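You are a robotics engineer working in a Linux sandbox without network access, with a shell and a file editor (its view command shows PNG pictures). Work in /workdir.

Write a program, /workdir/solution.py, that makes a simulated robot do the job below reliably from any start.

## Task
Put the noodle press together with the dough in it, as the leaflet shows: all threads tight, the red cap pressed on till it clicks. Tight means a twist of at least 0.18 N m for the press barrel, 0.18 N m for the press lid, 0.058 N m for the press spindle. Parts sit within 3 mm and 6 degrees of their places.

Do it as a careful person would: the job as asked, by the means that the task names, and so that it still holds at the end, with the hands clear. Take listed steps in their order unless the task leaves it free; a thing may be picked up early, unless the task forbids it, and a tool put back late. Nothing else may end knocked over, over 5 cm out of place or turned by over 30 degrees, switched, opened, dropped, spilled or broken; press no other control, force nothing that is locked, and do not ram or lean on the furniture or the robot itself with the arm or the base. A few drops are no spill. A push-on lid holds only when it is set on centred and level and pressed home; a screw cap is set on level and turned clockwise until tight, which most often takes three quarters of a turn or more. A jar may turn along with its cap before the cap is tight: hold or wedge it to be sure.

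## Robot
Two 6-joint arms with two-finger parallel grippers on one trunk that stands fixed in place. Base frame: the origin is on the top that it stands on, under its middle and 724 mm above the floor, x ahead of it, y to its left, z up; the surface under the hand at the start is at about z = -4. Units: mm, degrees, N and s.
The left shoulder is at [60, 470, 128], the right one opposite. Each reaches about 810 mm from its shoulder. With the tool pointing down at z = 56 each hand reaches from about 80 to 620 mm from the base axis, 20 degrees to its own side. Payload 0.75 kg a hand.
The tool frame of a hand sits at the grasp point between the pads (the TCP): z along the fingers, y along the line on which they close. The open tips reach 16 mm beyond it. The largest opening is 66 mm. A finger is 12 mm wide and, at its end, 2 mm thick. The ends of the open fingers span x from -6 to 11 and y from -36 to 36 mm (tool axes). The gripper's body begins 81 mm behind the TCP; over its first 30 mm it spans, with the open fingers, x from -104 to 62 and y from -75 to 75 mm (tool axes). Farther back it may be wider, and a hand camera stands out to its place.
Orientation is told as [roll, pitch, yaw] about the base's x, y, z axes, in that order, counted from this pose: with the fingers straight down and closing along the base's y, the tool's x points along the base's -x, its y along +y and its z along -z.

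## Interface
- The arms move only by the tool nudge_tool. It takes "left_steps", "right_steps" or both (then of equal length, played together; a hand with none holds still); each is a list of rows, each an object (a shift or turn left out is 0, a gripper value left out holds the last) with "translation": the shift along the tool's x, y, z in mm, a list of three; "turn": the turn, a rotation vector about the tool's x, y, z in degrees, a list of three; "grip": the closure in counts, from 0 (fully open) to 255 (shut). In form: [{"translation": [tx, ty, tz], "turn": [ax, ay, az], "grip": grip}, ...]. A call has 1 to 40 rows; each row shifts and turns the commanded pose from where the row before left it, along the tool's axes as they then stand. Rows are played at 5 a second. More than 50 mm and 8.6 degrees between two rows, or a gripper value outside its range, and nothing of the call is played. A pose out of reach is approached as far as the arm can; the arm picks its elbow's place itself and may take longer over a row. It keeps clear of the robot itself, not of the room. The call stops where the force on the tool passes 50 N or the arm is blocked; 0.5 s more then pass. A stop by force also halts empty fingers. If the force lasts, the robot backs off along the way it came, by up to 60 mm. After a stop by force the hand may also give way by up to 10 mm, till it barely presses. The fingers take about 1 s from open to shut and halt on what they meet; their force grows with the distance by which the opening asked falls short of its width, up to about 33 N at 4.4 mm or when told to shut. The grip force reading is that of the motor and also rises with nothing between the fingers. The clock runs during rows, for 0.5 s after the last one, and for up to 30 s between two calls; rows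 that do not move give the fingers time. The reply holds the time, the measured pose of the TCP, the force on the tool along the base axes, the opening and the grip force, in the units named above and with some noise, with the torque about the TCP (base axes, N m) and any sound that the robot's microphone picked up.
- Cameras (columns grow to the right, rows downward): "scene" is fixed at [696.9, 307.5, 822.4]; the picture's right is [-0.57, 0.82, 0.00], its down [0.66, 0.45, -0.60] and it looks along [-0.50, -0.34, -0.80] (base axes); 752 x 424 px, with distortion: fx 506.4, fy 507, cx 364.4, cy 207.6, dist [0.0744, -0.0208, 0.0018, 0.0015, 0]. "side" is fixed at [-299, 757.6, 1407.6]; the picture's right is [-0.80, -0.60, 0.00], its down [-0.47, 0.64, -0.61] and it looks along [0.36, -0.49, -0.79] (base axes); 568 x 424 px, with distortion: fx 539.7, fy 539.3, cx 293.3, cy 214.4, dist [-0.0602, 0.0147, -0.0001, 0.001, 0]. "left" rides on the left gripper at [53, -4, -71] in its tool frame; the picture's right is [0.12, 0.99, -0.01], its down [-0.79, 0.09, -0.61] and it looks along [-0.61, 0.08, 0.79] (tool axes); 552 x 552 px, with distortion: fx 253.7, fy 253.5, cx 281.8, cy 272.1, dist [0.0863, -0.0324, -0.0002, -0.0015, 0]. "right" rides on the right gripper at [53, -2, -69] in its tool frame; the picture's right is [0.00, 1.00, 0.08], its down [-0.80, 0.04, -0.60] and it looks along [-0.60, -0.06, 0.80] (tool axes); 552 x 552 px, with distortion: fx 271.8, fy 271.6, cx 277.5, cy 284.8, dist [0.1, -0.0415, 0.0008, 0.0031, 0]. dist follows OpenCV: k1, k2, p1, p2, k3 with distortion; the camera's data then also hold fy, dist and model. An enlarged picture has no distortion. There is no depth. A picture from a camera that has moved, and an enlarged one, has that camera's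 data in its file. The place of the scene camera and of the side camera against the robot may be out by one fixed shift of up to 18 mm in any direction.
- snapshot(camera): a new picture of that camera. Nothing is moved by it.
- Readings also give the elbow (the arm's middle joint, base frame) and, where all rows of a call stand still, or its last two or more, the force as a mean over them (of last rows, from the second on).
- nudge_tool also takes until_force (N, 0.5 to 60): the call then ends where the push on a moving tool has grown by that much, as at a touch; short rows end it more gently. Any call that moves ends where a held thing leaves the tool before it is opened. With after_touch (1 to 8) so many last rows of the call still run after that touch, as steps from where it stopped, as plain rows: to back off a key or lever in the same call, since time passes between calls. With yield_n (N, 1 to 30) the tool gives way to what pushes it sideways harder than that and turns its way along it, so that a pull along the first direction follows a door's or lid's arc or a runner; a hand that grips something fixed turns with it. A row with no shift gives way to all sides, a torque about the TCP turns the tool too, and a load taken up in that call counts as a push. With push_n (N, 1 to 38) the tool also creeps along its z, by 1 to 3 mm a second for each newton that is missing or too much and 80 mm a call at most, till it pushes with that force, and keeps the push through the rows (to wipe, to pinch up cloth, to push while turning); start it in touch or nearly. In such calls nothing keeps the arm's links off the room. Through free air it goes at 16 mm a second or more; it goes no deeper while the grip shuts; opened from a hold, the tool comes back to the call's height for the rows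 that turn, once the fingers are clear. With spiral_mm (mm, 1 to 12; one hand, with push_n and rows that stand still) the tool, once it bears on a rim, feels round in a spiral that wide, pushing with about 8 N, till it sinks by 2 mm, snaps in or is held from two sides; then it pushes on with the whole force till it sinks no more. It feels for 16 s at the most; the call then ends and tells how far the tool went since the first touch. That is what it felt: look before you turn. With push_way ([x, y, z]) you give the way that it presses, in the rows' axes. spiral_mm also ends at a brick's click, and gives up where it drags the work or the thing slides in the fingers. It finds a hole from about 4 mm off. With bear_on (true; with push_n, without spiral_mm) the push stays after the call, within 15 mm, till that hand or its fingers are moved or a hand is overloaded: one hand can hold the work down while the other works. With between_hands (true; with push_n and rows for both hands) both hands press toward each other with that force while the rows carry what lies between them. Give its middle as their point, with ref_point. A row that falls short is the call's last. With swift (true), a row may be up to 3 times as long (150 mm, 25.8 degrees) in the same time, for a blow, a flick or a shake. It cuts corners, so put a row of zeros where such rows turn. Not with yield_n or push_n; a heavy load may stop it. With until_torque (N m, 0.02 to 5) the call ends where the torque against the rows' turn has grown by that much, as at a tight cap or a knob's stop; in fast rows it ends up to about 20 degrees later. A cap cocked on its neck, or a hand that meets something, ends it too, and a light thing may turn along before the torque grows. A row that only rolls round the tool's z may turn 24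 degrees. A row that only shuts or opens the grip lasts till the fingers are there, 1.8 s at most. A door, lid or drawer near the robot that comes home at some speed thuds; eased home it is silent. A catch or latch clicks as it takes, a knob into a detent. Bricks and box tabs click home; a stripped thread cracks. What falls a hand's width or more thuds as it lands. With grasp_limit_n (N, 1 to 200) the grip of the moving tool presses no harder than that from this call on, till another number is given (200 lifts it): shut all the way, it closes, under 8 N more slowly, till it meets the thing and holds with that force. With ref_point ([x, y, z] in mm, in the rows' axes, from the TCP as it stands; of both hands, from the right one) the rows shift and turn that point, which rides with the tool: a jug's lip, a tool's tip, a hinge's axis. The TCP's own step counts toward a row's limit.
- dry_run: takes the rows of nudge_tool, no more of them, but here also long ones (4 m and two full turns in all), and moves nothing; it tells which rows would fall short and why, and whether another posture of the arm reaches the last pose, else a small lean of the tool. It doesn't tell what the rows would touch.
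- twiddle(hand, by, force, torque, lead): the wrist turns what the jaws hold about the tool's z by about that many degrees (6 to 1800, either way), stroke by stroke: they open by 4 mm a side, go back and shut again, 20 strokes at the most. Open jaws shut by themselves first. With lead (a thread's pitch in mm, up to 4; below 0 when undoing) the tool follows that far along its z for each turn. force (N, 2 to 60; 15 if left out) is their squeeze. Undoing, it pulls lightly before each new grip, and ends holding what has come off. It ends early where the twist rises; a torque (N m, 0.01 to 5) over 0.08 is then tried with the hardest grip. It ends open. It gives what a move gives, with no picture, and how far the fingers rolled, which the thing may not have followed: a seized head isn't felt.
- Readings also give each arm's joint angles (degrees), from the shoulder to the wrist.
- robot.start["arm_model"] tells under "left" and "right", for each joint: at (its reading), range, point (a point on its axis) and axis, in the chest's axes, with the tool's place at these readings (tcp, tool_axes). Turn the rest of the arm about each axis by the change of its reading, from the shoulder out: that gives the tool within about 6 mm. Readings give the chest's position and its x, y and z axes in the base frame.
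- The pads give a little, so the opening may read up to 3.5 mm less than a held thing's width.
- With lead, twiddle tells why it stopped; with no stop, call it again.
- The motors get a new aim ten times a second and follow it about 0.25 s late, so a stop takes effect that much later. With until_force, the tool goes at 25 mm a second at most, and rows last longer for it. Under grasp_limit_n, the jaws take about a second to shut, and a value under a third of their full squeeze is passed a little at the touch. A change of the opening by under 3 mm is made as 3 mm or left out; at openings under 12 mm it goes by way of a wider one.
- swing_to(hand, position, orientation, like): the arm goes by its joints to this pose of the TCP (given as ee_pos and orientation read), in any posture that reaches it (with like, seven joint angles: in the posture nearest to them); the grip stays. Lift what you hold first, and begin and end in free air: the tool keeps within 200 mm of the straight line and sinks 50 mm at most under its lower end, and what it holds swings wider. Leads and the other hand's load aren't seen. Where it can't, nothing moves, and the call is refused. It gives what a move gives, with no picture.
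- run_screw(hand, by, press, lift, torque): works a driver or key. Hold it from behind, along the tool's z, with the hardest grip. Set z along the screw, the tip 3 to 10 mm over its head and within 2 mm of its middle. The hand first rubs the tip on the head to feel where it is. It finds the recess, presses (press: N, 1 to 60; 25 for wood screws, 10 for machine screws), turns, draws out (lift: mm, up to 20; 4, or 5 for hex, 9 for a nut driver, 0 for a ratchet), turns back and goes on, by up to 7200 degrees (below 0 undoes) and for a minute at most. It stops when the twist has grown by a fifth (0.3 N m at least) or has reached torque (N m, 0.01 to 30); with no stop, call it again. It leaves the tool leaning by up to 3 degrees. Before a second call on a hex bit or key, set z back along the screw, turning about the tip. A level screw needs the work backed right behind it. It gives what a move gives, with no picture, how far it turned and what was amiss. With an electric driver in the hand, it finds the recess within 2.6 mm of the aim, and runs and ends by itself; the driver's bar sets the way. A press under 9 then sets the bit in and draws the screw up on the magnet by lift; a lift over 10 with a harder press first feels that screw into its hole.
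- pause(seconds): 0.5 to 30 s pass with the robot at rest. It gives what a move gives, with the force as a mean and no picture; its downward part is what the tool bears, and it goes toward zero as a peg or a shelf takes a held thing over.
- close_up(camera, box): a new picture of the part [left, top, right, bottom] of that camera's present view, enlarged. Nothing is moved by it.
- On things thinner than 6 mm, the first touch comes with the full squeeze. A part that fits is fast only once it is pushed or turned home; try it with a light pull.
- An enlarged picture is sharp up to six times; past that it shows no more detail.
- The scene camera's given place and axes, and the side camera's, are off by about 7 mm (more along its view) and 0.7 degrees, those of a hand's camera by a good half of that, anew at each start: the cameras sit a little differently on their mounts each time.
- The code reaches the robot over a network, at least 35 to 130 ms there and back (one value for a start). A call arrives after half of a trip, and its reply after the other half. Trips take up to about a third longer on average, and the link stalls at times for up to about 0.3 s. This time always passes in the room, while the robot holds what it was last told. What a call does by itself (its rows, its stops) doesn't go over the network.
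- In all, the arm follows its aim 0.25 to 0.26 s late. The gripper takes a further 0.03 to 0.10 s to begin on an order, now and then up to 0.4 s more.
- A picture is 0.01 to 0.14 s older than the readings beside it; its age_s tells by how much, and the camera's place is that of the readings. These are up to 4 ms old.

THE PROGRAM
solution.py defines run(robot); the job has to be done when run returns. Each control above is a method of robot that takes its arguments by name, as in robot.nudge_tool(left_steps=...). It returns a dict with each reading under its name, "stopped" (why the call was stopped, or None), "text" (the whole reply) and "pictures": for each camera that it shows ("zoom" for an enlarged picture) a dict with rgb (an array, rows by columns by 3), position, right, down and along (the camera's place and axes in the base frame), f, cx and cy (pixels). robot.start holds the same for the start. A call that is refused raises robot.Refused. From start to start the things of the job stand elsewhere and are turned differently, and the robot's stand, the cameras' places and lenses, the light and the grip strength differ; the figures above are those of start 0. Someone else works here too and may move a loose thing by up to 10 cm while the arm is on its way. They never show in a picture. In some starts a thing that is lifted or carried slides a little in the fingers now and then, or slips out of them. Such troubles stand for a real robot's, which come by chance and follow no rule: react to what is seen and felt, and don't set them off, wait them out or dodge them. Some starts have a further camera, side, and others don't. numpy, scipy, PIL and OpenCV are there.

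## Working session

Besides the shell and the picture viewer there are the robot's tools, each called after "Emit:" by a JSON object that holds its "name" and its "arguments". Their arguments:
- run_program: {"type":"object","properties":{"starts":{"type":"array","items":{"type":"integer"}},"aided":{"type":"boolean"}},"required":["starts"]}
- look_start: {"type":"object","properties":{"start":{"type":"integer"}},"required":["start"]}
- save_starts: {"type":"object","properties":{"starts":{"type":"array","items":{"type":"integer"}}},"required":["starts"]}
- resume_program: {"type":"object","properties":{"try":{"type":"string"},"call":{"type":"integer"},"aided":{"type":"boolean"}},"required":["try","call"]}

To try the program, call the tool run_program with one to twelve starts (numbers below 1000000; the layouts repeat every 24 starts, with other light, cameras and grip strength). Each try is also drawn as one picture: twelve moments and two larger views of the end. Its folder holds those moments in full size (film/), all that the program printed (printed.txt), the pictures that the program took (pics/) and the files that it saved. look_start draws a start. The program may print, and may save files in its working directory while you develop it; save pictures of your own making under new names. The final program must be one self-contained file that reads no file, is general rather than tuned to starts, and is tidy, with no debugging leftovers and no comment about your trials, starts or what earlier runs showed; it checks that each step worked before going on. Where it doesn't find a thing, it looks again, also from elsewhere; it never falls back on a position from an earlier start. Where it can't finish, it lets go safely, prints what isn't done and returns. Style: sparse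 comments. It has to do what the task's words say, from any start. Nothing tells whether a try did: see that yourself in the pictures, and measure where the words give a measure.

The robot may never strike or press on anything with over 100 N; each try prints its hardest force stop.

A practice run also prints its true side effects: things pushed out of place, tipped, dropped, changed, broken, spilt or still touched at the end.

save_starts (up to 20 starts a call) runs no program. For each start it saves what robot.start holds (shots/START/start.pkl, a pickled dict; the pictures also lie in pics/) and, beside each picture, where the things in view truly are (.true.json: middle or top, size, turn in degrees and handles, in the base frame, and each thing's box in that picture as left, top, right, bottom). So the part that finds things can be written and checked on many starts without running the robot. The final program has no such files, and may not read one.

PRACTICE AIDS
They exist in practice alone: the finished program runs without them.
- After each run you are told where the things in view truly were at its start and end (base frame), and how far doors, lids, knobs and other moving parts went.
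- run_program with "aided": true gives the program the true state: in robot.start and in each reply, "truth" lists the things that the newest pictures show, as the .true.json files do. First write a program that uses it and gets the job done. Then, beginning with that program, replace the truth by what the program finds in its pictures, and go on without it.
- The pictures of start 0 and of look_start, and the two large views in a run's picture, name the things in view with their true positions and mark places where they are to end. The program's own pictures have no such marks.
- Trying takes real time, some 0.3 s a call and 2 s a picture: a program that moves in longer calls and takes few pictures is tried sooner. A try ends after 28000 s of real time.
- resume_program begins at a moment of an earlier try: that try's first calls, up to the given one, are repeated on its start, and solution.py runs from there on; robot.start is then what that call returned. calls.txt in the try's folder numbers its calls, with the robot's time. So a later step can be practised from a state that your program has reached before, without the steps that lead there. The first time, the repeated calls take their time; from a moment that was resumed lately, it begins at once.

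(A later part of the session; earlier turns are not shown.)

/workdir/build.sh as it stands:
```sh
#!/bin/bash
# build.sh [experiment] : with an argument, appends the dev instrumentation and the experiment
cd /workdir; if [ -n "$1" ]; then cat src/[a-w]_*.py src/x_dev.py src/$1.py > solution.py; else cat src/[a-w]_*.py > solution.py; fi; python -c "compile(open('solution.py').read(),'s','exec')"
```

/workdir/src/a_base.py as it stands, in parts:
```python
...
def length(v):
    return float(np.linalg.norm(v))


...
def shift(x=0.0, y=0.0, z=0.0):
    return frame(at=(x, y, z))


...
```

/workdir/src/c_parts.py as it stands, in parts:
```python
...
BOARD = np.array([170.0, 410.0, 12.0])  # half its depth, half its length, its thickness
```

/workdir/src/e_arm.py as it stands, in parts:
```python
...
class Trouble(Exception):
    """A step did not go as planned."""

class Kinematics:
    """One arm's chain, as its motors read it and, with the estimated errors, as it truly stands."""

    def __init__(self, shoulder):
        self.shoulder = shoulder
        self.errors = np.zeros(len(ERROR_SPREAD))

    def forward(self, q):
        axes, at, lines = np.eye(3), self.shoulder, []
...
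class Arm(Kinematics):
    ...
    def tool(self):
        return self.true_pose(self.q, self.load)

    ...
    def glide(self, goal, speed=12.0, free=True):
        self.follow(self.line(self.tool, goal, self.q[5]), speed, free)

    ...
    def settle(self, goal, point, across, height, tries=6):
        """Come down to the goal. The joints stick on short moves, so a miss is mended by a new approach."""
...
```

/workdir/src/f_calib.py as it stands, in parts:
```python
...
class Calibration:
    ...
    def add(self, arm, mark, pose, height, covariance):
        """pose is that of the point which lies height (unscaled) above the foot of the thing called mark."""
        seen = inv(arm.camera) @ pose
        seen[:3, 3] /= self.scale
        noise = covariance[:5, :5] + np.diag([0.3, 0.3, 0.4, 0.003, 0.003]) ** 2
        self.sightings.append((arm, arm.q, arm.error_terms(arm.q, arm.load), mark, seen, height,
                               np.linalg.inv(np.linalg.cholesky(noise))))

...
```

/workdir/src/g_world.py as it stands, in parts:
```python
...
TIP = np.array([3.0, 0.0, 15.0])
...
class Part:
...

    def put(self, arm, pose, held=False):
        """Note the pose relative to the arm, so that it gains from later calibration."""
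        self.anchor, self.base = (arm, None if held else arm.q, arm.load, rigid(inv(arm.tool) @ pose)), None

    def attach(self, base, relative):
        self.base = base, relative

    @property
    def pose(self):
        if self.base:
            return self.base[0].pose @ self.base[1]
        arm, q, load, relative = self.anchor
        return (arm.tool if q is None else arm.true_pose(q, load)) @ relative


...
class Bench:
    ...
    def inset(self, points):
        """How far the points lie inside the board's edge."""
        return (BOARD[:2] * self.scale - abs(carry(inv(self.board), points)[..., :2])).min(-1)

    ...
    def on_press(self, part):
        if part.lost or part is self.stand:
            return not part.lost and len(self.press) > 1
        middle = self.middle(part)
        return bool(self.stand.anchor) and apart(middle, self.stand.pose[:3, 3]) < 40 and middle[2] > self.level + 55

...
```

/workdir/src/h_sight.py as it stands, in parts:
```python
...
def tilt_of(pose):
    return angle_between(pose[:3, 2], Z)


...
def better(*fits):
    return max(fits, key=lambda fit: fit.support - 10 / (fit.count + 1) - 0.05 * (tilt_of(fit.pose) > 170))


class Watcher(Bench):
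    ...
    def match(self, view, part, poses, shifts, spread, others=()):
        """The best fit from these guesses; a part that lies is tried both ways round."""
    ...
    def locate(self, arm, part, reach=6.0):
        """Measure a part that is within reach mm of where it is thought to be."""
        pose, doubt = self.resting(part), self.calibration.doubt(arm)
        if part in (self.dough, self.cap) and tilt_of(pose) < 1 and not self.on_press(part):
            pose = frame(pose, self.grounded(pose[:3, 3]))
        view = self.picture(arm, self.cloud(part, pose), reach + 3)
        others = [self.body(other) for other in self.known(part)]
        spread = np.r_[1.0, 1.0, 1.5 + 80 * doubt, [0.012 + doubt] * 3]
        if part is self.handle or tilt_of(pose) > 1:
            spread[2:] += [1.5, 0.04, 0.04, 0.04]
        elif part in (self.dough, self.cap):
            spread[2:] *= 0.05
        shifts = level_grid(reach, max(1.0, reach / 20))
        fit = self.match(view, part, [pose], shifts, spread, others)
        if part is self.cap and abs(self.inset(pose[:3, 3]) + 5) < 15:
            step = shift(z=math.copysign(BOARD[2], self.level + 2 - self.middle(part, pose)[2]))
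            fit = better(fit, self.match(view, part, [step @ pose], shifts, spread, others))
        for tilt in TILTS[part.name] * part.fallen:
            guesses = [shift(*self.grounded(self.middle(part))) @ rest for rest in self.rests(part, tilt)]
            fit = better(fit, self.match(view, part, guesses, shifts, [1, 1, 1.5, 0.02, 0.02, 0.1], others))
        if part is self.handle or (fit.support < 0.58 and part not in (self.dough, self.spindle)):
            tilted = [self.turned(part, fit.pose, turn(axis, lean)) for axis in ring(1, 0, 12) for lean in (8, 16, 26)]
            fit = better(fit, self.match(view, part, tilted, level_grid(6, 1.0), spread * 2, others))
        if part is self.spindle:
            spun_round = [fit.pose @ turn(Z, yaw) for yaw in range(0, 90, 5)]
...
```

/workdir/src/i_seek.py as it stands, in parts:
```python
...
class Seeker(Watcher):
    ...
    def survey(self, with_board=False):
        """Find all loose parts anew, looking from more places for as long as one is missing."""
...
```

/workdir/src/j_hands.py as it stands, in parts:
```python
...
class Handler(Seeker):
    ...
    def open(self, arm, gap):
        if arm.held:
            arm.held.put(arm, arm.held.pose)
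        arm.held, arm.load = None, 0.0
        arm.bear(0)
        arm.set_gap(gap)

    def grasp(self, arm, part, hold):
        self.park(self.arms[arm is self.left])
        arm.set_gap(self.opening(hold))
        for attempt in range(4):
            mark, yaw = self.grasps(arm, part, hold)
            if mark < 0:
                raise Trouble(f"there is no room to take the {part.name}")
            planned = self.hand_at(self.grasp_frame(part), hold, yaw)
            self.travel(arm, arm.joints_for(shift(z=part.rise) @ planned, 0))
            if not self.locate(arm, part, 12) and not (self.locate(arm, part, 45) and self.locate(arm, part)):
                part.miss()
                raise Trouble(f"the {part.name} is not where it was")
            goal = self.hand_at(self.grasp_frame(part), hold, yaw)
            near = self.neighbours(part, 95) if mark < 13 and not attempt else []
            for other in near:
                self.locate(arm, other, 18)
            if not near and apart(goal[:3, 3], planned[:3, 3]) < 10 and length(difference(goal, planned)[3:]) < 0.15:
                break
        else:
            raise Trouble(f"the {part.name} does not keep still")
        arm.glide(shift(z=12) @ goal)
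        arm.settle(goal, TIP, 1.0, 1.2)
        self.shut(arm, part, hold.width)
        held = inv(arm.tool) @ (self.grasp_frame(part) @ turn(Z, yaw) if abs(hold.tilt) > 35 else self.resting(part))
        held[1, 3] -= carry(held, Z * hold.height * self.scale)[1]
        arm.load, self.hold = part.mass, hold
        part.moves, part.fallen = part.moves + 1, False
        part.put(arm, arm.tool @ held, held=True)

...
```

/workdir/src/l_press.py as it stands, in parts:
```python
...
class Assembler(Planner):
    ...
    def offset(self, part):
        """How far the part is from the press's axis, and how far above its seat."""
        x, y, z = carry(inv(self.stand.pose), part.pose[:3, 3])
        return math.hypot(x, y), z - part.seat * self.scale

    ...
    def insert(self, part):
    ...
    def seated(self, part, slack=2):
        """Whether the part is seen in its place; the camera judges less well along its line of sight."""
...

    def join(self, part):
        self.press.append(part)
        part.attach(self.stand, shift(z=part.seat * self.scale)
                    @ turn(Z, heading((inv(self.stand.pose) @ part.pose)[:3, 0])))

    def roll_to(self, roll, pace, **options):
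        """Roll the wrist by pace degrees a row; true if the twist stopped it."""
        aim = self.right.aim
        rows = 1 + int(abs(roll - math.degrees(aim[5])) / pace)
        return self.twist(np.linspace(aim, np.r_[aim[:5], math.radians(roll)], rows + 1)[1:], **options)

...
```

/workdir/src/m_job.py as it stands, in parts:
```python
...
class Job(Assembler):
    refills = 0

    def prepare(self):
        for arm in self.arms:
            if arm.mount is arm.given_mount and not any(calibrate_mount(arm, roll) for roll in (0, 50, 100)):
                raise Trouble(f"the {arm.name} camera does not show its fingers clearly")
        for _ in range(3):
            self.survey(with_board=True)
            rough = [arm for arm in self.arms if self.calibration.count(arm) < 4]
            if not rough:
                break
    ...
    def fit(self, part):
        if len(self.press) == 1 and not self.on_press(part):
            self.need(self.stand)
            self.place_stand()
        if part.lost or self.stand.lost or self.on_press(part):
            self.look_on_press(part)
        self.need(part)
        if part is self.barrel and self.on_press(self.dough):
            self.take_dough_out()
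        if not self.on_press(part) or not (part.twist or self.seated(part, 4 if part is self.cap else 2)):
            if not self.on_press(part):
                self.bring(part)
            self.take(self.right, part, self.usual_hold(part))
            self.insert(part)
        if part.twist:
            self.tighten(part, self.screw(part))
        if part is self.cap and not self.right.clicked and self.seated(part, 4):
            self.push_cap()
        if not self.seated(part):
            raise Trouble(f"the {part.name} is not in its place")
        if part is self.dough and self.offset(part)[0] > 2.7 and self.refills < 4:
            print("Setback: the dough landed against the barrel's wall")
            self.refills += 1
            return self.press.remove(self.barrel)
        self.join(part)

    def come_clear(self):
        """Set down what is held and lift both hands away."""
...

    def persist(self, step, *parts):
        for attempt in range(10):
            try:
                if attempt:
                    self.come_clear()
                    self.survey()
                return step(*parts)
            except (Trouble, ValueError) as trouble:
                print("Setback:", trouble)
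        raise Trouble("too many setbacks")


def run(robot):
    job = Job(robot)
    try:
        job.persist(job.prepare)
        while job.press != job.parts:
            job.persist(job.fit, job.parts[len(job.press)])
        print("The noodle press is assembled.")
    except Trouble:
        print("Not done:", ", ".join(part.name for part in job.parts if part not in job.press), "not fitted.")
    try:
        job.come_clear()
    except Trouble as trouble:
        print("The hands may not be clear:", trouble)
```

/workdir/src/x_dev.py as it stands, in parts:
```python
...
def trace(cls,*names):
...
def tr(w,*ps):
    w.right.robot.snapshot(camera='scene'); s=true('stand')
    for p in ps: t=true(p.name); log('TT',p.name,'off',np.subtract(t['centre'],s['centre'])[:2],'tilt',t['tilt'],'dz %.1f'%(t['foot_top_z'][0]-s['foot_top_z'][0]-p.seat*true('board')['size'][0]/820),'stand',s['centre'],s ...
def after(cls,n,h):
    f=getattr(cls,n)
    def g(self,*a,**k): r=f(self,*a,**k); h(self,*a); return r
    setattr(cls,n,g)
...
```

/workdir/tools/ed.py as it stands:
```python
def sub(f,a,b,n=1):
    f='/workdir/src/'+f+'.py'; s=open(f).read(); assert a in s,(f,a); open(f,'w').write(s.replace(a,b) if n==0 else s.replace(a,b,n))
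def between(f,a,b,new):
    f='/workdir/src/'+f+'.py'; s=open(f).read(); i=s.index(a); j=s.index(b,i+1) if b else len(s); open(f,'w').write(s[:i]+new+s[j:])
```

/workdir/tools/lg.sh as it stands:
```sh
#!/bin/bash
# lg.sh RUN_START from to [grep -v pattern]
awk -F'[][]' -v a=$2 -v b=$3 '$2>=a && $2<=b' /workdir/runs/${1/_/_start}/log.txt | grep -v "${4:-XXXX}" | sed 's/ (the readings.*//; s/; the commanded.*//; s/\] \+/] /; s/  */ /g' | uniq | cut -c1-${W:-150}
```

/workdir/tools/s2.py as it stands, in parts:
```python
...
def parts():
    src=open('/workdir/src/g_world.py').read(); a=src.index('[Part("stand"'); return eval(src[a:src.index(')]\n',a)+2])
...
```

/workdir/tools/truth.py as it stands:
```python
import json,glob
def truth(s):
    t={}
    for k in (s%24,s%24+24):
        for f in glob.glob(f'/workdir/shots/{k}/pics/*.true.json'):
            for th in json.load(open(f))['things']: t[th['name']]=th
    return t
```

```bash
cd /workdir/tools && python - <<'E'
from truth import truth
for k in [2410, 2434, 2458, 2482, 2506, 2530, 2554, 2416, 2440, 2464, 2488, 2512, 2536, 2560, 2404, 2428, 2452, 2476, 2500, 2524]:
    T=truth(k); n='red end cap' if k%24==4 else 'white piston'
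    b=T.get('beech board'); print(k,k%24,b and round(b['size'][0]/820,3),T[n]['centre'],T[n]['tilt'],T[n]['foot_top_z'][0]-T['noodle press stand']['foot_top_z'][0],[(m.split()[-1],t['tilt']) for m,t in T.items() if t.get('tilt') and m.split()[-1] not in('barrel','handle','leaflet','napkin')])
E
```

```text
2410 10 0.979 [156.0, 182.0, 18.0] 0 0.0 []
2434 10 0.979 [156.0, 182.0, 18.0] 0 0.0 []
2458 10 0.979 [156.0, 182.0, 18.0] 0 0.0 []
2482 10 0.979 [156.0, 182.0, 18.0] 0 0.0 []
2506 10 0.979 [156.0, 182.0, 18.0] 0 0.0 []
2530 10 0.979 [156.0, 182.0, 18.0] 0 0.0 []
2554 10 0.979 [156.0, 182.0, 18.0] 0 0.0 []
2416 16 0.961 [179.0, 56.0, 23.0] 0 0.0 []
2440 16 0.961 [179.0, 56.0, 23.0] 0 0.0 []
2464 16 0.961 [179.0, 56.0, 23.0] 0 0.0 []
2488 16 0.961 [179.0, 56.0, 23.0] 0 0.0 []
2512 16 0.961 [179.0, 56.0, 23.0] 0 0.0 []
2536 16 0.961 [179.0, 56.0, 23.0] 0 0.0 []
2560 16 0.961 [179.0, 56.0, 23.0] 0 0.0 []
2404 4 0.934 [163.0, -159.0, 13.0] 0 0.0 []
2428 4 0.934 [163.0, -159.0, 13.0] 0 0.0 []
2452 4 0.934 [163.0, -159.0, 13.0] 0 0.0 []
2476 4 0.934 [163.0, -159.0, 13.0] 0 0.0 []
2500 4 0.934 [163.0, -159.0, 13.0] 0 0.0 []
2524 4 0.934 [163.0, -159.0, 13.0] 0 0.0 []
```

```bash
cd /workdir && rm -rf shots/24?? shots/25?? && ./build.sh xx; df -h /workdir | tail -1
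```

```text
/dev/vda        252G   11G   72G  13% /
```

Emit:
{"name": "run_program", "arguments": {"starts": [131,132,133,134,135,136,137,148], "aided": true}}

```text
start 131: the program ran to its end; ended at 1049 s after 588 calls; force stops 0; side effects: none; picture: runs/038_start131/film.png
truly, at the start (base frame, mm): noodle press stand middle [353.0, 27.0, 38.0], turned -87.0 degrees; brass noodle die middle [266.0, 199.0, 8.0], turned 134.0 degrees; noodle dough middle [390.0, 152.0, 27.0], turned 60.0 degrees; white piston middle [229.0, 309.0, 15.0], turned 24.0 degrees; black cross handle middle [258.0, -221.0, 17.0], turned -97.0 degrees; press barrel middle [459.0, 333.0, 31.0], turned 41.0 degrees; press lid middle [331.0, -112.0, 17.0], turned 163.0 degrees; press spindle middle [364.0, -230.0, 47.0], turned 144.0 degrees; red end cap middle [203.0, 194.0, 11.0], turned -49.0 degrees; beech board middle [327.0, 12.0, 8.0], turned -97.0 degrees; noodle press leaflet middle [615.0, -29.0, 124.0], turned -95.0 degrees
truly, at the end (base frame, mm): noodle press stand middle [236.0, -60.0, 38.0], turned -84.0 degrees; brass noodle die middle [237.0, -60.0, 75.0], turned 116.0 degrees; noodle dough middle [236.0, -60.0, 104.0], turned 52.0 degrees; white piston middle [237.0, -60.0, 140.0], turned 7.0 degrees; black cross handle middle [236.0, -60.0, 224.0], turned 165.0 degrees; press barrel middle [236.0, -60.0, 108.0], turned 81.0 degrees; press lid middle [236.0, -60.0, 157.0], turned -133.0 degrees; press spindle middle [236.0, -60.0, 197.0], turned 161.0 degrees; red end cap middle [236.0, -60.0, 239.0], turned 86.0 degrees; napkin middle [690.0, 417.0, 12.0], its own corners [[637.0, 305.0, 1.0], [681.0, 381.0, -8.0], [733.0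, 504.0, -8.0], [637.0, 397.0, 17.0]], 17% lying open
The noodle press is assembled.
calls 588 real 1649

start 132: the program ran to its end; ended at 1017 s after 579 calls; force stops 0; side effects: none; picture: runs/038_start132/film.png
truly, at the start (base frame, mm): noodle press stand middle [293.0, -21.0, 43.0], turned -98.0 degrees; brass noodle die middle [169.0, 258.0, 14.0], turned -57.0 degrees; noodle dough middle [337.0, -124.0, 32.0], turned 19.0 degrees; white piston middle [268.0, 248.0, 21.0], turned 178.0 degrees; black cross handle middle [292.0, -289.0, 23.0], turned -88.0 degrees; press barrel middle [446.0, 264.0, 36.0], turned -73.0 degrees; press lid middle [415.0, -115.0, 23.0], turned -81.0 degrees; press spindle middle [401.0, -283.0, 51.0], turned 54.0 degrees; red end cap middle [187.0, -180.0, 17.0], turned -70.0 degrees; beech board middle [322.0, -57.0, 14.0], turned -88.0 degrees; napkin middle [615.0, 440.0, 19.0], its own corners [[577.0, 322.0, 8.0], [610.0, 403.0, -1.0], [645.0, 532.0, -1.0], [565.0, 413.0, 24.0]], 17% lying open
truly, at the end (base frame, mm): noodle press stand middle [252.0, -117.0, 43.0], turned -115.0 degrees; brass noodle die middle [252.0, -117.0, 78.0], turned -82.0 degrees; noodle dough middle [253.0, -116.0, 106.0], turned 28.0 degrees; white piston middle [252.0, -117.0, 141.0], turned 117.0 degrees; black cross handle middle [252.0, -117.0, 222.0], turned 131.0 degrees; press barrel middle [252.0, -117.0, 111.0], turned 166.0 degrees; press lid middle [252.0, -117.0, 157.0], turned 70.0 degrees; press spindle middle [252.0, -117.0, 196.0], turned 129.0 degrees; red end cap middle [252.0, -117.0, 237.0], turned 83.0 degrees; napkin middle [615.0, 440.0, 19.0], its own corners [[577.0, 322.0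, 8.0], [610.0, 403.0, -1.0], [645.0, 532.0, -1.0], [565.0, 413.0, 24.0]], 17% lying open
Setback: there is no room to take the die
The noodle press is assembled.
calls 579 real 1528

start 133: the program ran to its end; ended at 1263 s after 680 calls; force stops 0; side effects: none; picture: runs/038_start133/film.png
truly, at the start (base frame, mm): noodle press stand middle [386.0, 43.0, 37.0], turned -107.0 degrees; brass noodle die middle [259.0, 89.0, 7.0], turned -101.0 degrees; noodle dough middle [376.0, 332.0, 26.0], turned -167.0 degrees; white piston middle [256.0, 316.0, 15.0], turned 78.0 degrees; black cross handle middle [315.0, -261.0, 16.0], turned 100.0 degrees; press barrel middle [424.0, 232.0, 29.0], turned 106.0 degrees; press lid middle [403.0, -164.0, 16.0], turned 92.0 degrees; press spindle middle [431.0, -245.0, 45.0], turned -125.0 degrees; red end cap middle [209.0, 58.0, 10.0], turned 116.0 degrees; beech board middle [356.0, -13.0, 7.0], turned -88.0 degrees; noodle press leaflet middle [626.0, -26.0, 124.0], turned -88.0 degrees
truly, at the end (base frame, mm): noodle press stand middle [279.0, -100.0, 37.0], turned -121.0 degrees; brass noodle die middle [279.0, -100.0, 72.0], turned 7.0 degrees; noodle dough middle [279.0, -98.0, 100.0], turned 167.0 degrees; white piston middle [279.0, -100.0, 136.0], turned 72.0 degrees; black cross handle middle [279.0, -100.0, 217.0], turned -42.0 degrees; press barrel middle [279.0, -100.0, 105.0], turned 85.0 degrees; press lid middle [279.0, -100.0, 152.0], turned 24.0 degrees; press spindle middle [279.0, -100.0, 191.0], turned 138.0 degrees; red end cap middle [279.0, -100.0, 232.0], turned -110.0 degrees; napkin middle [649.0, 438.0, 12.0], its own corners [[610.0, 321.0, 1.0], [644.0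, 401.0, -8.0], [680.0, 530.0, -8.0], [599.0, 412.0, 17.0]], 17% lying open
Setback: there is no room to take the die
Setback: there is no room to take the die
Setback: the left arm was stopped: stopped in row 7 (left hand): the held thing left the tool; the commanded pose is now the measured one
The noodle press is assembled.
calls 680 real 1812

start 134: the program ran to its end; ended at 1351 s after 703 calls; force stops 0; side effects: none; picture: runs/038_start134/film.png
truly, at the start (base frame, mm): noodle press stand middle [341.0, 41.0, 39.0], turned 28.0 degrees; brass noodle die middle [215.0, 39.0, 10.0], turned 170.0 degrees; noodle dough middle [278.0, 199.0, 28.0], turned -135.0 degrees; white piston middle [228.0, 212.0, 17.0], turned 116.0 degrees; black cross handle middle [295.0, -263.0, 19.0], turned 94.0 degrees; press barrel middle [390.0, 251.0, 32.0], turned 3.0 degrees; press lid middle [311.0, -157.0, 19.0], turned -35.0 degrees; press spindle middle [386.0, -262.0, 47.0], turned 34.0 degrees; red end cap middle [187.0, -169.0, 12.0], turned 62.0 degrees; beech board middle [324.0, -28.0, 10.0], turned -91.0 degrees; noodle press leaflet middle [593.0, -38.0, 126.0], turned -90.0 degrees
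truly, at the end (base frame, mm): noodle press stand middle [354.0, -123.0, 39.0], turned 16.0 degrees; brass noodle die middle [354.0, -123.0, 74.0], turned 139.0 degrees; noodle dough middle [356.0, -123.0, 102.0], turned 172.0 degrees; white piston middle [354.0, -123.0, 137.0], turned 86.0 degrees; black cross handle middle [354.0, -123.0, 219.0], turned 155.0 degrees; press barrel middle [354.0, -123.0, 106.0], turned -82.0 degrees; press lid middle [354.0, -123.0, 153.0], turned 41.0 degrees; press spindle middle [354.0, -123.0, 192.0], turned -112.0 degrees; red end cap middle [354.0, -123.0, 233.0], turned -142.0 degrees; napkin middle [634.0, 425.0, 15.0], its own corners [[591.0, 309.0, 3.0], [628.0, 388.0, -6.0], [669.0, 516.0, -6.0], [583.0, 401.0, 20.0]], 17% lying open
Setback: the left arm was stopped: stopped in row 5 (left hand): the held thing left the tool; the commanded pose is now the measured one
Setback: the lid is not in the hand
Setback: the right arm was stopped: stopped in row 6 (right hand): the held thing left the tool; the commanded pose is now the measured one
The noodle press is assembled.
calls 703 real 1997

start 135: the program ran to its end; ended at 1099 s after 586 calls; force stops 0; side effects: none; picture: runs/038_start135/film.png
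truly, at the start (base frame, mm): noodle press stand middle [317.0, 22.0, 45.0], turned -18.0 degrees; brass noodle die middle [249.0, -126.0, 15.0], turned 37.0 degrees; noodle dough middle [321.0, 243.0, 34.0], turned -7.0 degrees; white piston middle [225.0, 306.0, 23.0], turned 162.0 degrees; black cross handle middle [279.0, -245.0, 24.0], turned -87.0 degrees; press barrel middle [425.0, 321.0, 38.0], turned -38.0 degrees; press lid middle [351.0, -194.0, 24.0], turned 142.0 degrees; press spindle middle [386.0, -262.0, 53.0], turned 29.0 degrees; red end cap middle [156.0, -98.0, 18.0], turned -64.0 degrees; beech board middle [310.0, -10.0, 15.0], turned -91.0 degrees; noodle press leaflet middle [579.0, -54.0, 132.0], turned -92.0 degrees
truly, at the end (base frame, mm): noodle press stand middle [342.0, -117.0, 45.0], turned -33.0 degrees; brass noodle die middle [342.0, -118.0, 80.0], turned 24.0 degrees; noodle dough middle [345.0, -116.0, 108.0], turned -63.0 degrees; white piston middle [343.0, -117.0, 144.0], turned 131.0 degrees; black cross handle middle [342.0, -117.0, 226.0], turned 71.0 degrees; press barrel middle [342.0, -117.0, 113.0], turned -101.0 degrees; press lid middle [342.0, -117.0, 160.0], turned -81.0 degrees; press spindle middle [342.0, -117.0, 199.0], turned 74.0 degrees; red end cap middle [342.0, -117.0, 240.0], turned 17.0 degrees; napkin middle [620.0, 435.0, 20.0], its own corners [[576.0, 320.0, 9.0], [614.0, 398.0, 0.0], [656.0, 525.0, 0.0], [569.0, 411.0, 25.0]], 17% lying open
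Setback: the lid is not where it was
The noodle press is assembled.
calls 586 real 1704

start 136: the program ran to its end; ended at 988 s after 552 calls; force stops 0; side effects: none; picture: runs/038_start136/film.png
truly, at the start (base frame, mm): noodle press stand middle [373.0, 63.0, 46.0], turned 80.0 degrees; brass noodle die middle [261.0, -18.0, 15.0], turned 63.0 degrees; noodle dough middle [438.0, -47.0, 35.0], turned 34.0 degrees; white piston middle [179.0, 56.0, 23.0], turned 7.0 degrees; black cross handle middle [319.0, -253.0, 25.0], turned 92.0 degrees; press barrel middle [285.0, 374.0, 38.0], turned -173.0 degrees; press lid middle [486.0, -306.0, 25.0], turned -21.0 degrees; press spindle middle [427.0, -264.0, 54.0], turned 115.0 degrees; red end cap middle [303.0, -123.0, 18.0], turned 92.0 degrees; beech board middle [343.0, -3.0, 15.0], turned -85.0 degrees; noodle press leaflet middle [624.0, 4.0, 132.0], turned -86.0 degrees
truly, at the end (base frame, mm): noodle press stand middle [266.0, -96.0, 46.0], turned 61.0 degrees; brass noodle die middle [267.0, -96.0, 83.0], turned 66.0 degrees; noodle dough middle [267.0, -95.0, 112.0], turned 61.0 degrees; white piston middle [266.0, -96.0, 148.0], turned -13.0 degrees; black cross handle middle [266.0, -96.0, 233.0], turned -100.0 degrees; press barrel middle [266.0, -96.0, 116.0], turned -173.0 degrees; press lid middle [266.0, -96.0, 165.0], turned 65.0 degrees; press spindle middle [266.0, -96.0, 205.0], turned 76.0 degrees; red end cap middle [266.0, -96.0, 247.0], turned -118.0 degrees; napkin middle [634.0, 459.0, 20.0], its own corners [[597.0, 340.0, 8.0], [629.0, 421.0, 0.0], [663.0, 551.0, 0.0], [584.0, 431.0, 25.0]], 17% lying open
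The noodle press is assembled.
calls 552 real 1520

start 137: the program ran to its end; ended at 1102 s after 604 calls; force stops 0; side effects: none; picture: runs/038_start137/film.png
truly, at the start (base frame, mm): noodle press stand middle [390.0, 28.0, 46.0], turned 167.0 degrees; brass noodle die middle [192.0, 281.0, 15.0], turned 72.0 degrees; noodle dough middle [352.0, 256.0, 34.0], turned -168.0 degrees; white piston middle [181.0, 48.0, 23.0], turned -92.0 degrees; black cross handle middle [293.0, -282.0, 24.0], turned -89.0 degrees; press barrel middle [304.0, 344.0, 36.0], turned -41.0 degrees; press lid middle [435.0, 174.0, 25.0], turned 97.0 degrees; press spindle middle [395.0, -299.0, 54.0], turned -33.0 degrees; red end cap middle [230.0, -97.0, 18.0], turned -104.0 degrees; beech board middle [328.0, -38.0, 15.0], turned -89.0 degrees; noodle press leaflet middle [602.0, -58.0, 131.0], turned -88.0 degrees
truly, at the end (base frame, mm): noodle press stand middle [389.0, -164.0, 46.0], turned 139.0 degrees; brass noodle die middle [389.0, -164.0, 83.0], turned 144.0 degrees; noodle dough middle [392.0, -165.0, 112.0], turned 130.0 degrees; white piston middle [389.0, -165.0, 149.0], turned -133.0 degrees; black cross handle middle [389.0, -164.0, 234.0], turned 98.0 degrees; press barrel middle [389.0, -164.0, 117.0], turned -113.0 degrees; press lid middle [389.0, -164.0, 166.0], turned 106.0 degrees; press spindle middle [389.0, -164.0, 207.0], turned 6.0 degrees; red end cap middle [389.0, -164.0, 249.0], turned 23.0 degrees; napkin middle [626.0, 407.0, 19.0], its own corners [[587.0, 289.0, 8.0], [621.0, 370.0, -1.0], [657.0, 498.0, -1.0], [575.0, 381.0, 24.0]], 17% lying open
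Setback: the right arm was stopped: stopped in row 5 (right hand): the held thing left the tool; the commanded pose is now the measured one
Setback: the right arm was stopped: stopped in row 7 (right hand): the held thing left the tool; the commanded pose is now the measured one
The noodle press is assembled.
calls 604 real 1634

start 148: the program ran to its end; ended at 1065 s after 616 calls; force stops 0; side effects: none; picture: runs/038_start148/film.png
truly, at the start (base frame, mm): noodle press stand middle [323.0, 31.0, 40.0], turned 74.0 degrees; brass noodle die middle [186.0, 118.0, 10.0], turned -51.0 degrees; noodle dough middle [413.0, 292.0, 29.0], turned -147.0 degrees; white piston middle [206.0, 318.0, 18.0], turned 42.0 degrees; black cross handle middle [273.0, -245.0, 17.0], turned -49.0 degrees; press barrel middle [338.0, 305.0, 33.0], turned 108.0 degrees; press lid middle [372.0, -154.0, 20.0], turned 41.0 degrees; press spindle middle [395.0, -258.0, 48.0], turned 152.0 degrees; red end cap middle [163.0, -159.0, 13.0], turned -95.0 degrees; beech board middle [328.0, -2.0, 10.0], turned -93.0 degrees; noodle press leaflet middle [591.0, -29.0, 127.0], turned -93.0 degrees
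truly, at the end (base frame, mm): noodle press stand middle [251.0, -91.0, 40.0], turned 58.0 degrees; brass noodle die middle [251.0, -91.0, 76.0], turned -49.0 degrees; noodle dough middle [250.0, -92.0, 104.0], turned 172.0 degrees; white piston middle [251.0, -91.0, 139.0], turned 26.0 degrees; black cross handle middle [251.0, -91.0, 221.0], turned 149.0 degrees; press barrel middle [251.0, -91.0, 108.0], turned 115.0 degrees; press lid middle [251.0, -91.0, 155.0], turned 98.0 degrees; press spindle middle [251.0, -91.0, 194.0], turned 56.0 degrees; red end cap middle [251.0, -91.0, 236.0], turned 106.0 degrees; napkin middle [651.0, 433.0, 15.0], its own corners [[603.0, 319.0, 4.0], [643.0, 396.0, -5.0], [690.0, 522.0, -5.0], [599.0, 411.0, 20.0]], 17% lying open
Setback: the right arm was stopped: stopped in row 6 (right hand): the held thing left the tool; the commanded pose is now the measured one
The noodle press is assembled.
calls 616 real 1547
```

```bash
cd /workdir; python tools/rs.py 038 | cut -c1-120; cat > tools/dc.py <<'E'
import glob,re,numpy as np
R=[]
for d in sorted(glob.glob('/workdir/runs/0[2-9]*/log.txt')):
    run=int(d.split('/')[3][:3]); last=None; seen=set()
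    if run<28 or run==31: continue
    for l in open(d):
        m=re.search(r'SEAT dough \[ *(\S+) +(\S+) +(\S+?) *\]',l)
        if m: last=np.array([float(x) for x in m.groups()])
        m=re.search(r'TT dough off \[ *(\S+) +(\S+?) *\] tilt \S+ dz (\S+)',l)
        if m and last is not None:
            t=np.array([float(x) for x in m.groups()])
            if run!=32 or not seen: R.append((d.split('/')[3].replace('start',''),last,t))
            last=None; seen.add(1)
e=np.array([t[:2]-c[:2] for _,c,t in R]); c=np.array([c[:2] for _,c,t in R])
print(len(R),'bias',e.mean(0),'sd',e.std(0),'(rounding alone 0.41)','mean cam',c.mean(0),'sd',c.std(0),'slope',[np.polyfit(c[:,k],e[:,k]+c[:,k],1) for k in(0,1)])
for n,c,t in R[-8:]: print(n,c,t)
E
python tools/dc.py; grep -h "TRUE dough" runs/038_start13[57]/log.txt | tail -30 | sed 's/  */ /g' | tr '\n' ';'
```

```text
== 131 (L11) OK 588 calls 1049.3 s
== 132 (L12) OK 579 calls 1017.3 s
    128 take left die | there is no room to take the die
== 133 (L13) OK 680 calls 1262.6 s
    119 take right die | there is no room to take the die
    145 take right die | there is no room to take the die
    173 take left die | row 7: the held thing left the tool
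== 134 (L14) OK 703 calls 1350.9 s
    71 set_down left barrel | row 5: the held thing left the tool
    140 set_down right lid | the lid is not in the hand
    222 take right die | row 6: the held thing left the tool
== 135 (L15) OK 586 calls 1099.2 s
    339 take right lid | the lid is not where it was
== 136 (L16) OK 552 calls 987.9 s
== 137 (L17) OK 604 calls 1102.1 s
    177 insert barrel | row 5: the held thing left the tool
    369 insert lid | row 7: the held thing left the tool
== 148 (L4) OK 616 calls 1065.4 s
    524 insert handle | row 6: the held thing left the tool
52 bias [0.37442308 0.31519231] sd [0.44750339 0.52566621] (rounding alone 0.41) mean cam [-0.39365385 -0.69980769] sd [1.35082173 1.3329327 ] slope [array([1.08263589, 0.40695301]), array([1.07333076, 0.36650974])]
038_131 [ 0.05 -0.51 -0.14] [1.  0.  0.3]
038_132 [ 0.36  0.91 -0.05] [1.  1.  0.1]
038_133 [ 0.08  1.07 -0.23] [1.  1.  0.6]
038_134 [ 0.73 -0.54 -0.12] [ 1.  0. -0.]
038_135 [1.51 0.48 0.15] [ 2.   1.  -0.5]
038_136 [ 0.44  0.86 -0.05] [ 1.   2.  -0.9]
038_137 [ 2.47 -0.32  0.08] [3.  0.  0.3]
038_148 [-0.73 -1.85 -0.13] [-1.  -1.  -0.7]
[259] TRUE dough [320.0, 244.0, 57.0] -6.0 0 ;[261] TRUE dough [228.0, 31.0, 61.0] -26.0 0 ;[263] TRUE dough [229.0, 29.0, 41.0] -26.0 0 ;[264] TRUE dough [229.0, 30.0, 34.0] -26.0 0 ;[276] TRUE dough [228.0, 29.0, 56.0] -27.0 0 ;[278] TRUE dough [360.0, -95.0, 197.0] -55.0 0 ;[281] TRUE dough [345.0, -114.0, 192.0] -55.0 0 ;[282] TRUE dough [343.0, -113.0, 183.0] -55.0 0 ;[283] TRUE dough [343.0, -114.0, 195.0] -55.0 0 ;[284] TRUE dough [344.0, -114.0, 184.0] -55.0 0 ;[287] TRUE dough [345.0, -114.0, 153.0] -55.0 0 ;[289] TRUE dough [345.0, -114.0, 108.0] -61.0 0 ;[94] TRUE dough [353.0, 251.0, 34.0] -168.0 0 ;[278] TRUE dough [351.0, 253.0, 57.0]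 -168.0 0 ;[280] TRUE dough [258.0, -23.0, 63.0] 151.0 0 ;[282] TRUE dough [261.0, -22.0, 44.0] 151.0 0 ;[283] TRUE dough [261.0, -22.0, 34.0] 151.0 0 ;[295] TRUE dough [259.0, -22.0, 57.0] 151.0 0 ;[297] TRUE dough [408.0, -149.0, 210.0] 134.0 0 ;[300] TRUE dough [391.0, -163.0, 201.0] 135.0 0 ;[301] TRUE dough [391.0, -163.0, 191.0] 134.0 0 ;[302] TRUE dough [390.0, -164.0, 201.0] 134.0 0 ;[303] TRUE dough [390.0, -164.0, 192.0] 134.0 0 ;[306] TRUE dough [391.0, -165.0, 157.0] 134.0 0 ;[307] TRUE dough [391.0, -164.0, 169.0] 134.0 0 ;[308] TRUE dough [391.0, -164.0, 161.0] 134.0 0 ;[309] TRUE dough [391.0, -164.0, 168.0] 134.0 0 ;[310] TRUE dough [391.0, -164.0, 157.0] 134.0 0 ;[312] TRUE dough [393.0, -164.0, 112.0] 134.0 0 ;[513] TRUE dough [392.0, -165.0, 112.0] 130.0 0 ;
```

```bash
cd /workdir && cat > tools/dr.py <<'E'
import glob,re,numpy as np
np.set_printoptions(precision=2,suppress=True)
R=[]
for d in sorted(glob.glob('/workdir/runs/0[2-9]*/log.txt')):
    run=int(d.split('/')[3][:3]); held=None; n=0
    if run<28 or run in(31,32): continue
    for l in open(d):
        m=re.search(r'TRUE dough (\[.*\])',l)
        if m and eval(m[1])[2]>135: held=np.array(eval(m[1]))
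        m=re.search(r'TT dough off \[ *(\S+) +(\S+?) *\] .*stand (\[.*\])',l)
        if m and held is not None:
            s=np.array(eval(m[3])); o=s[:2]-[60,-470]; o/=np.linalg.norm(o); A=np.array([o,[-o[1],o[0]]]); n+=1
            if run!=34 or n>1: R.append([run,*A@(held-s)[:2],*A@[float(m[1]),float(m[2])]])
            held=None
R=np.array(R)
for k in (R[:,0]<30,R[:,0]>=30,R[:,0]>30): print(k.sum(),R[k].mean(0)[1:],R[k].std(0)[1:])
E
python tools/dr.py; W=140 tools/lg.sh 038_132 122 128 'gap\|glide'; echo; W=140 tools/lg.sh 038_133 114 119 'gap\|glide';  W=140 tools/lg.sh 038_133 138 145 'gap\|glide\|find'; W=140 tools/lg.sh 038_133 160 170 'gap\|glide\|find'
```

```text
15 [ 0.79  0.07  0.24 -0.26] [1.1  0.6  1.31 0.6 ]
26 [ -0.07   0.21 -20.6   -3.54] [ 1.37  0.84 44.68 57.04]
18 [ -0.31   0.21 -29.98  -4.73] [ 1.56  0.96 50.96 68.52]
[123] locate_press right 10
[124] fit s=0.71 n=882 [-0.67 -0.52 2.06 0.26 -0.12 0. ] <[ 247.5 -110.4 9.7] z[-0.1 0.1] h-1>
[124] -> locate_press True
[124] site [ 245.28 -115.99 10.04]
[124] move die
[124] take left die (4.50,45.80,0,0,3.00)
[127] locate left die 12
[128] fit s=0.29 n=307 [-0.34 0.78 -0.06 -0.11 2.25 0. ] <[164.8 259.5 -0.4] z[2.3 0.1] h-0>
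[128] fit s=0.49 n=273 [-4.92 2.62 8.83 3.6 2.24 0.79] <[163.5 259.4 8.7] z[-17.7 9.2] h2>
[128] -> locate True
[128] !! there is no room to take the die
[128] come_clear

[114] fit s=0.89 n=308 [-0.33 0.1 0.01 0.07 0.06 0. ] <[297.4 58. 6.6] z[ 0.1 -0.1] h1>
[114] -> locate True
[114] take right die (4.50,45.80,0,0,3.00)
[117] locate right die 12
[118] fit s=0.88 n=305 [-0.19 0.06 0.8 -0.29 0.15 -0. ] <[298.2 59. 7.4] z[0.2 0.3] h1>
[118] -> locate True
[118] locate right cap 18
[119] fit s=0.70 n=149 [-0.52 -0.56 0.07 -0. -0. -0. ] <[214.5 59. 5.7] z[-0. 0.] h0>
[119] -> locate True
[119] !! there is no room to take the die
[119] come_clear
[139] fit die
[139] place_stand
[139] site [ 281.69 -103.06 5.62]
[139] take right die (4.50,45.80,0,0,3.00)
[143] locate right die 12
[144] fit s=0.92 n=305 [ 0.53 0.13 0.98 -0.15 0.12 0. ] <[298.1 59. 5.9] z[0.1 0.1] h0>
[144] -> locate True
[144] locate right cap 18
[145] fit s=0.68 n=88 [-0.32 -0.4 0.05 -0. 0. -0. ] <[214.9 58.8 5.6] z[0. 0.] h-0>
[145] -> locate True
[145] !! there is no room to take the die
[145] come_clear
[165] fit die
[165] place_stand
[165] site [ 281.69 -103.06 5.54]
[165] move die
[165] take left die (4.50,45.80,0,0,3.00)
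[168] locate left die 12
[169] fit s=0.88 n=309 [-0.32 0.08 0.72 0.06 0.05 -0. ] <[298.2 59.3 5.7] z[ 0. -0.1] h0>
[169] -> locate True
```

```bash
cd /workdir && grep "find die\|scale\|TRUE beech\|TRUE board" runs/038_start132/log.txt | cut -c1-140; cat > /tmp/b.py <<'E'
import glob,re,sys,numpy as np
sys.path.insert(0,'/workdir/tools')
from truth import truth
o=[];Z=[]
for d in sorted(glob.glob('/workdir/runs/0[2-9]*/log.txt')):
    run=int(d.split('/')[3][:3]); st=int(d.split('/')[3].split('start')[1])
    if run<28 or run==31: continue
    F={}
    for l in open(d):
        m=re.search(r'find (\w+) \[(.*?)\]',l)
        if m: F[m[1]]=np.array(m[2].split(),float)
        m=re.search(r'scale .*<\[ *(\S+) +(\S+) .* h(\S+)>',l)
        if m:
            b=truth(st%24)['beech board']; e=(round(float(m[1])-b['centre'][0]),round(float(m[2])-b['centre'][1]),round(float(m[3])-b['yaw']-90))
            if max(abs(e[0]),abs(e[1]),abs(e[2])*4)>7: o.append((run,st,e))
            Z+=[(run,st,k,v.tolist()) for k,v in F.items() if abs(v).max()>9]
            break
print(o);print(Z)
E
python /tmp/b.py
```

```text
[22]  find die [ 4.  2. -7.] tilt 3/0 marks 0.68 0.27 37
[61]  find die [-14.   9. -10.] tilt 1/0 marks 0.58 0.30 217
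[61] scale 0.920 0.923 level 10.0 [9.0, 78.0] <[324.9 -55.4   0. ] z[0. 0.] h0>
[148]  find die [-10.   8.  -4.] tilt 2/0 marks 0.57 0.41 485
[(28, 84, (1, 2, -2)), (28, 91, (-2, -8, 0)), (29, 100, (-8, -2, 1)), (29, 101, (-8, -6, -1)), (29, 95, (11, -1, -1)), (32, 120, (-8, -2, 0)), (34, 118, (-2, 8, 0)), (38, 132, (3, 2, -2)), (38, 148, (-8, 0, 1))]
[(28, 84, 'handle', [-5.0, 14.0, -3.0]), (28, 89, 'die', [1.0, -14.0, -0.0]), (28, 90, 'spindle', [2.0, 10.0, -4.0]), (28, 91, 'die', [5.0, -3.0, 15.0]), (28, 91, 'piston', [-0.0, -17.0, 5.0]), (29, 100, 'piston', [-10.0, -2.0, 8.0]), (29, 100, 'handle', [-10.0, -4.0, 3.0]), (29, 101, 'handle', [-13.0, -0.0, 1.0]), (29, 101, 'spindle', [-12.0, -11.0, 4.0]), (29, 106, 'stand', [-2.0, 10.0, -1.0]), (29, 106, 'lid', [-10.0, 5.0, -2.0]), (29, 106, 'spindle', [-10.0, 6.0, -4.0]), (29, 106, 'barrel', [-2.0, 15.0, -3.0]), (29, 95, 'die', [13.0, -7.0, -1.0]), (29, 97, 'spindle', [10.0, 1.0, -4.0]), (30, 108, 'barrel', [-12.0, 0.0, 6.0]), (30, 108, 'handle', [-6.0, 16.0, -3.0]), (30, 109, 'cap', [-10.0, 4.0, -8.0]), (30, 110, 'spindle', [-6.0, -10.0, 1.0]), (30, 111, 'cap', [-10.0, -0.0, -4.0]), (30, 111, 'stand', [-11.0, 3.0, -2.0]), (30, 114, 'spindle', [-2.0, 10.0, 1.0]), (32, 115, 'piston', [-3.0, -2.0, 10.0]), (32, 115, 'dough', [24.0, -10.0, 8.0]), (32, 115, 'barrel', [-7.0, 11.0, 6.0]), (34, 123, 'handle', [-10.0, 3.0, -0.0]), (34, 125, 'handle', [-11.0, -2.0, 0.0]), (34, 129, 'stand', [-13.0, 2.0, -2.0]), (34, 129, 'dough', [-4.0, -10.0, 3.0]), (38, 132, 'die', [-14.0, 9.0, -10.0]), (38, 132, 'handle', [-4.0, 14.0, -3.0]), (38, 134, 'handle', [-10.0, 6.0, -1.0]), (38, 135, 'stand', [-11.0, 4.0, 0.0])]
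```

```bash
cd /workdir && cat > /tmp/e.py <<'E'
import sys; sys.path.insert(0,'/workdir/tools')
from ed import *
from truth import truth
print([truth(k)['press spindle']['foot_top_z'][0]-truth(k)['noodle press stand']['foot_top_z'][0] for k in range(24) if 'press spindle' in truth(k)])
sub('h_sight','''        if part in (self.dough, self.cap) and tilt_of(pose) < 1 and not self.on_press(part):
''','''        stands = tilt_of(pose) < 1 and doubt < 0.01 and part is not self.handle and not self.on_press(part)
        if stands:
''')
between('h_sight','        if part is self.cap and abs(self.inset','            fit = better(fit, self.match(view, part, [step','''        if stands and abs(self.inset(pose[:3, 3]) + 5) < 20:
            step = shift(z=math.copysign(BOARD[2], self.level - 1 - pose[2, 3]))
''')
sub('e_arm','''class Kinematics:''','''class NoRoom(Trouble):
    """A closer look showed that another plan is needed."""


class Kinematics:''')
sub('j_hands','raise Trouble(f"there is no room to take the','raise NoRoom(f"there is no room to take the')
between('m_job','    def persist(','        raise Trouble("too many','''    def persist(self, step, *parts):
        search = False
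        for attempt in range(12):
            try:
                if attempt:
                    self.come_clear()
                if search:
                    self.survey()
                return step(*parts)
            except (Trouble, ValueError) as trouble:
                print("Setback:", trouble)
                search = not isinstance(trouble, NoRoom) or attempt % 3 == 2
''')
sub('l_press','''    def join(self, part):''','''    def off_centre(self, part):
        """How far the part is from the press's axis, by looks from opposite sides, whose errors cancel."""
        places = []
        for roll in (-90, 90):
            self.roll_to(roll, 23)
            self.seated(part)
            places.append(part.pose[:2, 3] - self.stand.pose[:2, 3])
        return length(np.mean(places, axis=0))

    def join(self, part):''')
sub('m_job','self.offset(part)[0] > 2.7 and self.refills < 4:','self.off_centre(part) > 2.45 + 0.1 * self.refills ** 2:')
E
python /tmp/e.py && cat >> src/x_dev.py <<'E'
trace(Job,'off_centre','unscrew','put_away')
after(Job,'off_centre',lambda w,p:tr(w,p))
E
sed -n '/def fit(self/,/def come_clear/p' src/m_job.py
```

```text
[0.0, 0.0, 0.0, 0.0, 0.0, 0.0, 0.0, 0.0, 0.0, 0.0, 0.0, 0.0, 0.0, 0.0, 0.0, 0.0, 0.0, 0.0, 0.0, 0.0, 0.0, 0.0, 0.0, 0.0]
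    def fit(self, part):
        if len(self.press) == 1 and not self.on_press(part):
            self.need(self.stand)
            self.place_stand()
        if part.lost or self.stand.lost or self.on_press(part):
            self.look_on_press(part)
        self.need(part)
        if part is self.barrel and self.on_press(self.dough):
            self.take_dough_out()
        if not self.on_press(part) or not (part.twist or self.seated(part, 4 if part is self.cap else 2)):
            if not self.on_press(part):
                self.bring(part)
            self.take(self.right, part, self.usual_hold(part))
            self.insert(part)
        if part.twist:
            self.tighten(part, self.screw(part))
        if part is self.cap and not self.right.clicked and self.seated(part, 4):
            self.push_cap()
        if not self.seated(part):
            raise Trouble(f"the {part.name} is not in its place")
        if part is self.dough and self.off_centre(part) > 2.45 + 0.1 * self.refills ** 2:
            print("Setback: the dough landed against the barrel's wall")
            self.refills += 1
            return self.press.remove(self.barrel)
        self.join(part)

    def come_clear(self):
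```

```bash
cd /workdir && cat > /tmp/e.py <<'E'
import sys; sys.path.insert(0,'/workdir/tools')
from ed import *
sub('m_job','''    refills = 0

''','''    @property
    def missing(self):
        return self.parts[len(self.press):]

''')
sub('m_job',' > 2.45 + 0.1 * self.refills ** 2:',' > 2.5:')
sub('m_job','''            self.refills += 1
            return self.press.remove(self.barrel)
        self.join(part)
''','''            self.press.remove(self.barrel)
        else:
            self.join(part)
''')
between('m_job','def run(robot):',None,'''def run(robot):
    job = Job(robot)
    try:
        job.persist(job.prepare)
        for _ in range(20):
            if job.missing:
                job.persist(job.fit, job.missing[0])
    except Trouble as trouble:
        print("Giving up:", trouble)
    try:
        job.come_clear()
    except Trouble as trouble:
        print("The hands may not be clear:", trouble)
    if job.missing:
        print("Not fitted:", ", ".join(part.name for part in job.missing))
    else:
        print("The noodle press is assembled.")
''')
E
python /tmp/e.py; cat > src/x17.py <<'E'
_letgo=Job.let_go; FORCED=[0]
def let_go(w,a,g):
    p=a.held
    if p is w.dough and w.on_press(p) and not FORCED[0]:
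        FORCED[0]=1; k=np.random.rand()*6.28
        a.glide(shift(z=9)@a.tool,6); goal=shift(z=-9)@a.tool@shift(3*math.cos(k),3*math.sin(k),0); a.settle(goal,TIP,.6,2)
    _letgo(w,a,g)
Job.let_go=let_go
E
./build.sh x17
```

```text
(no output)
```

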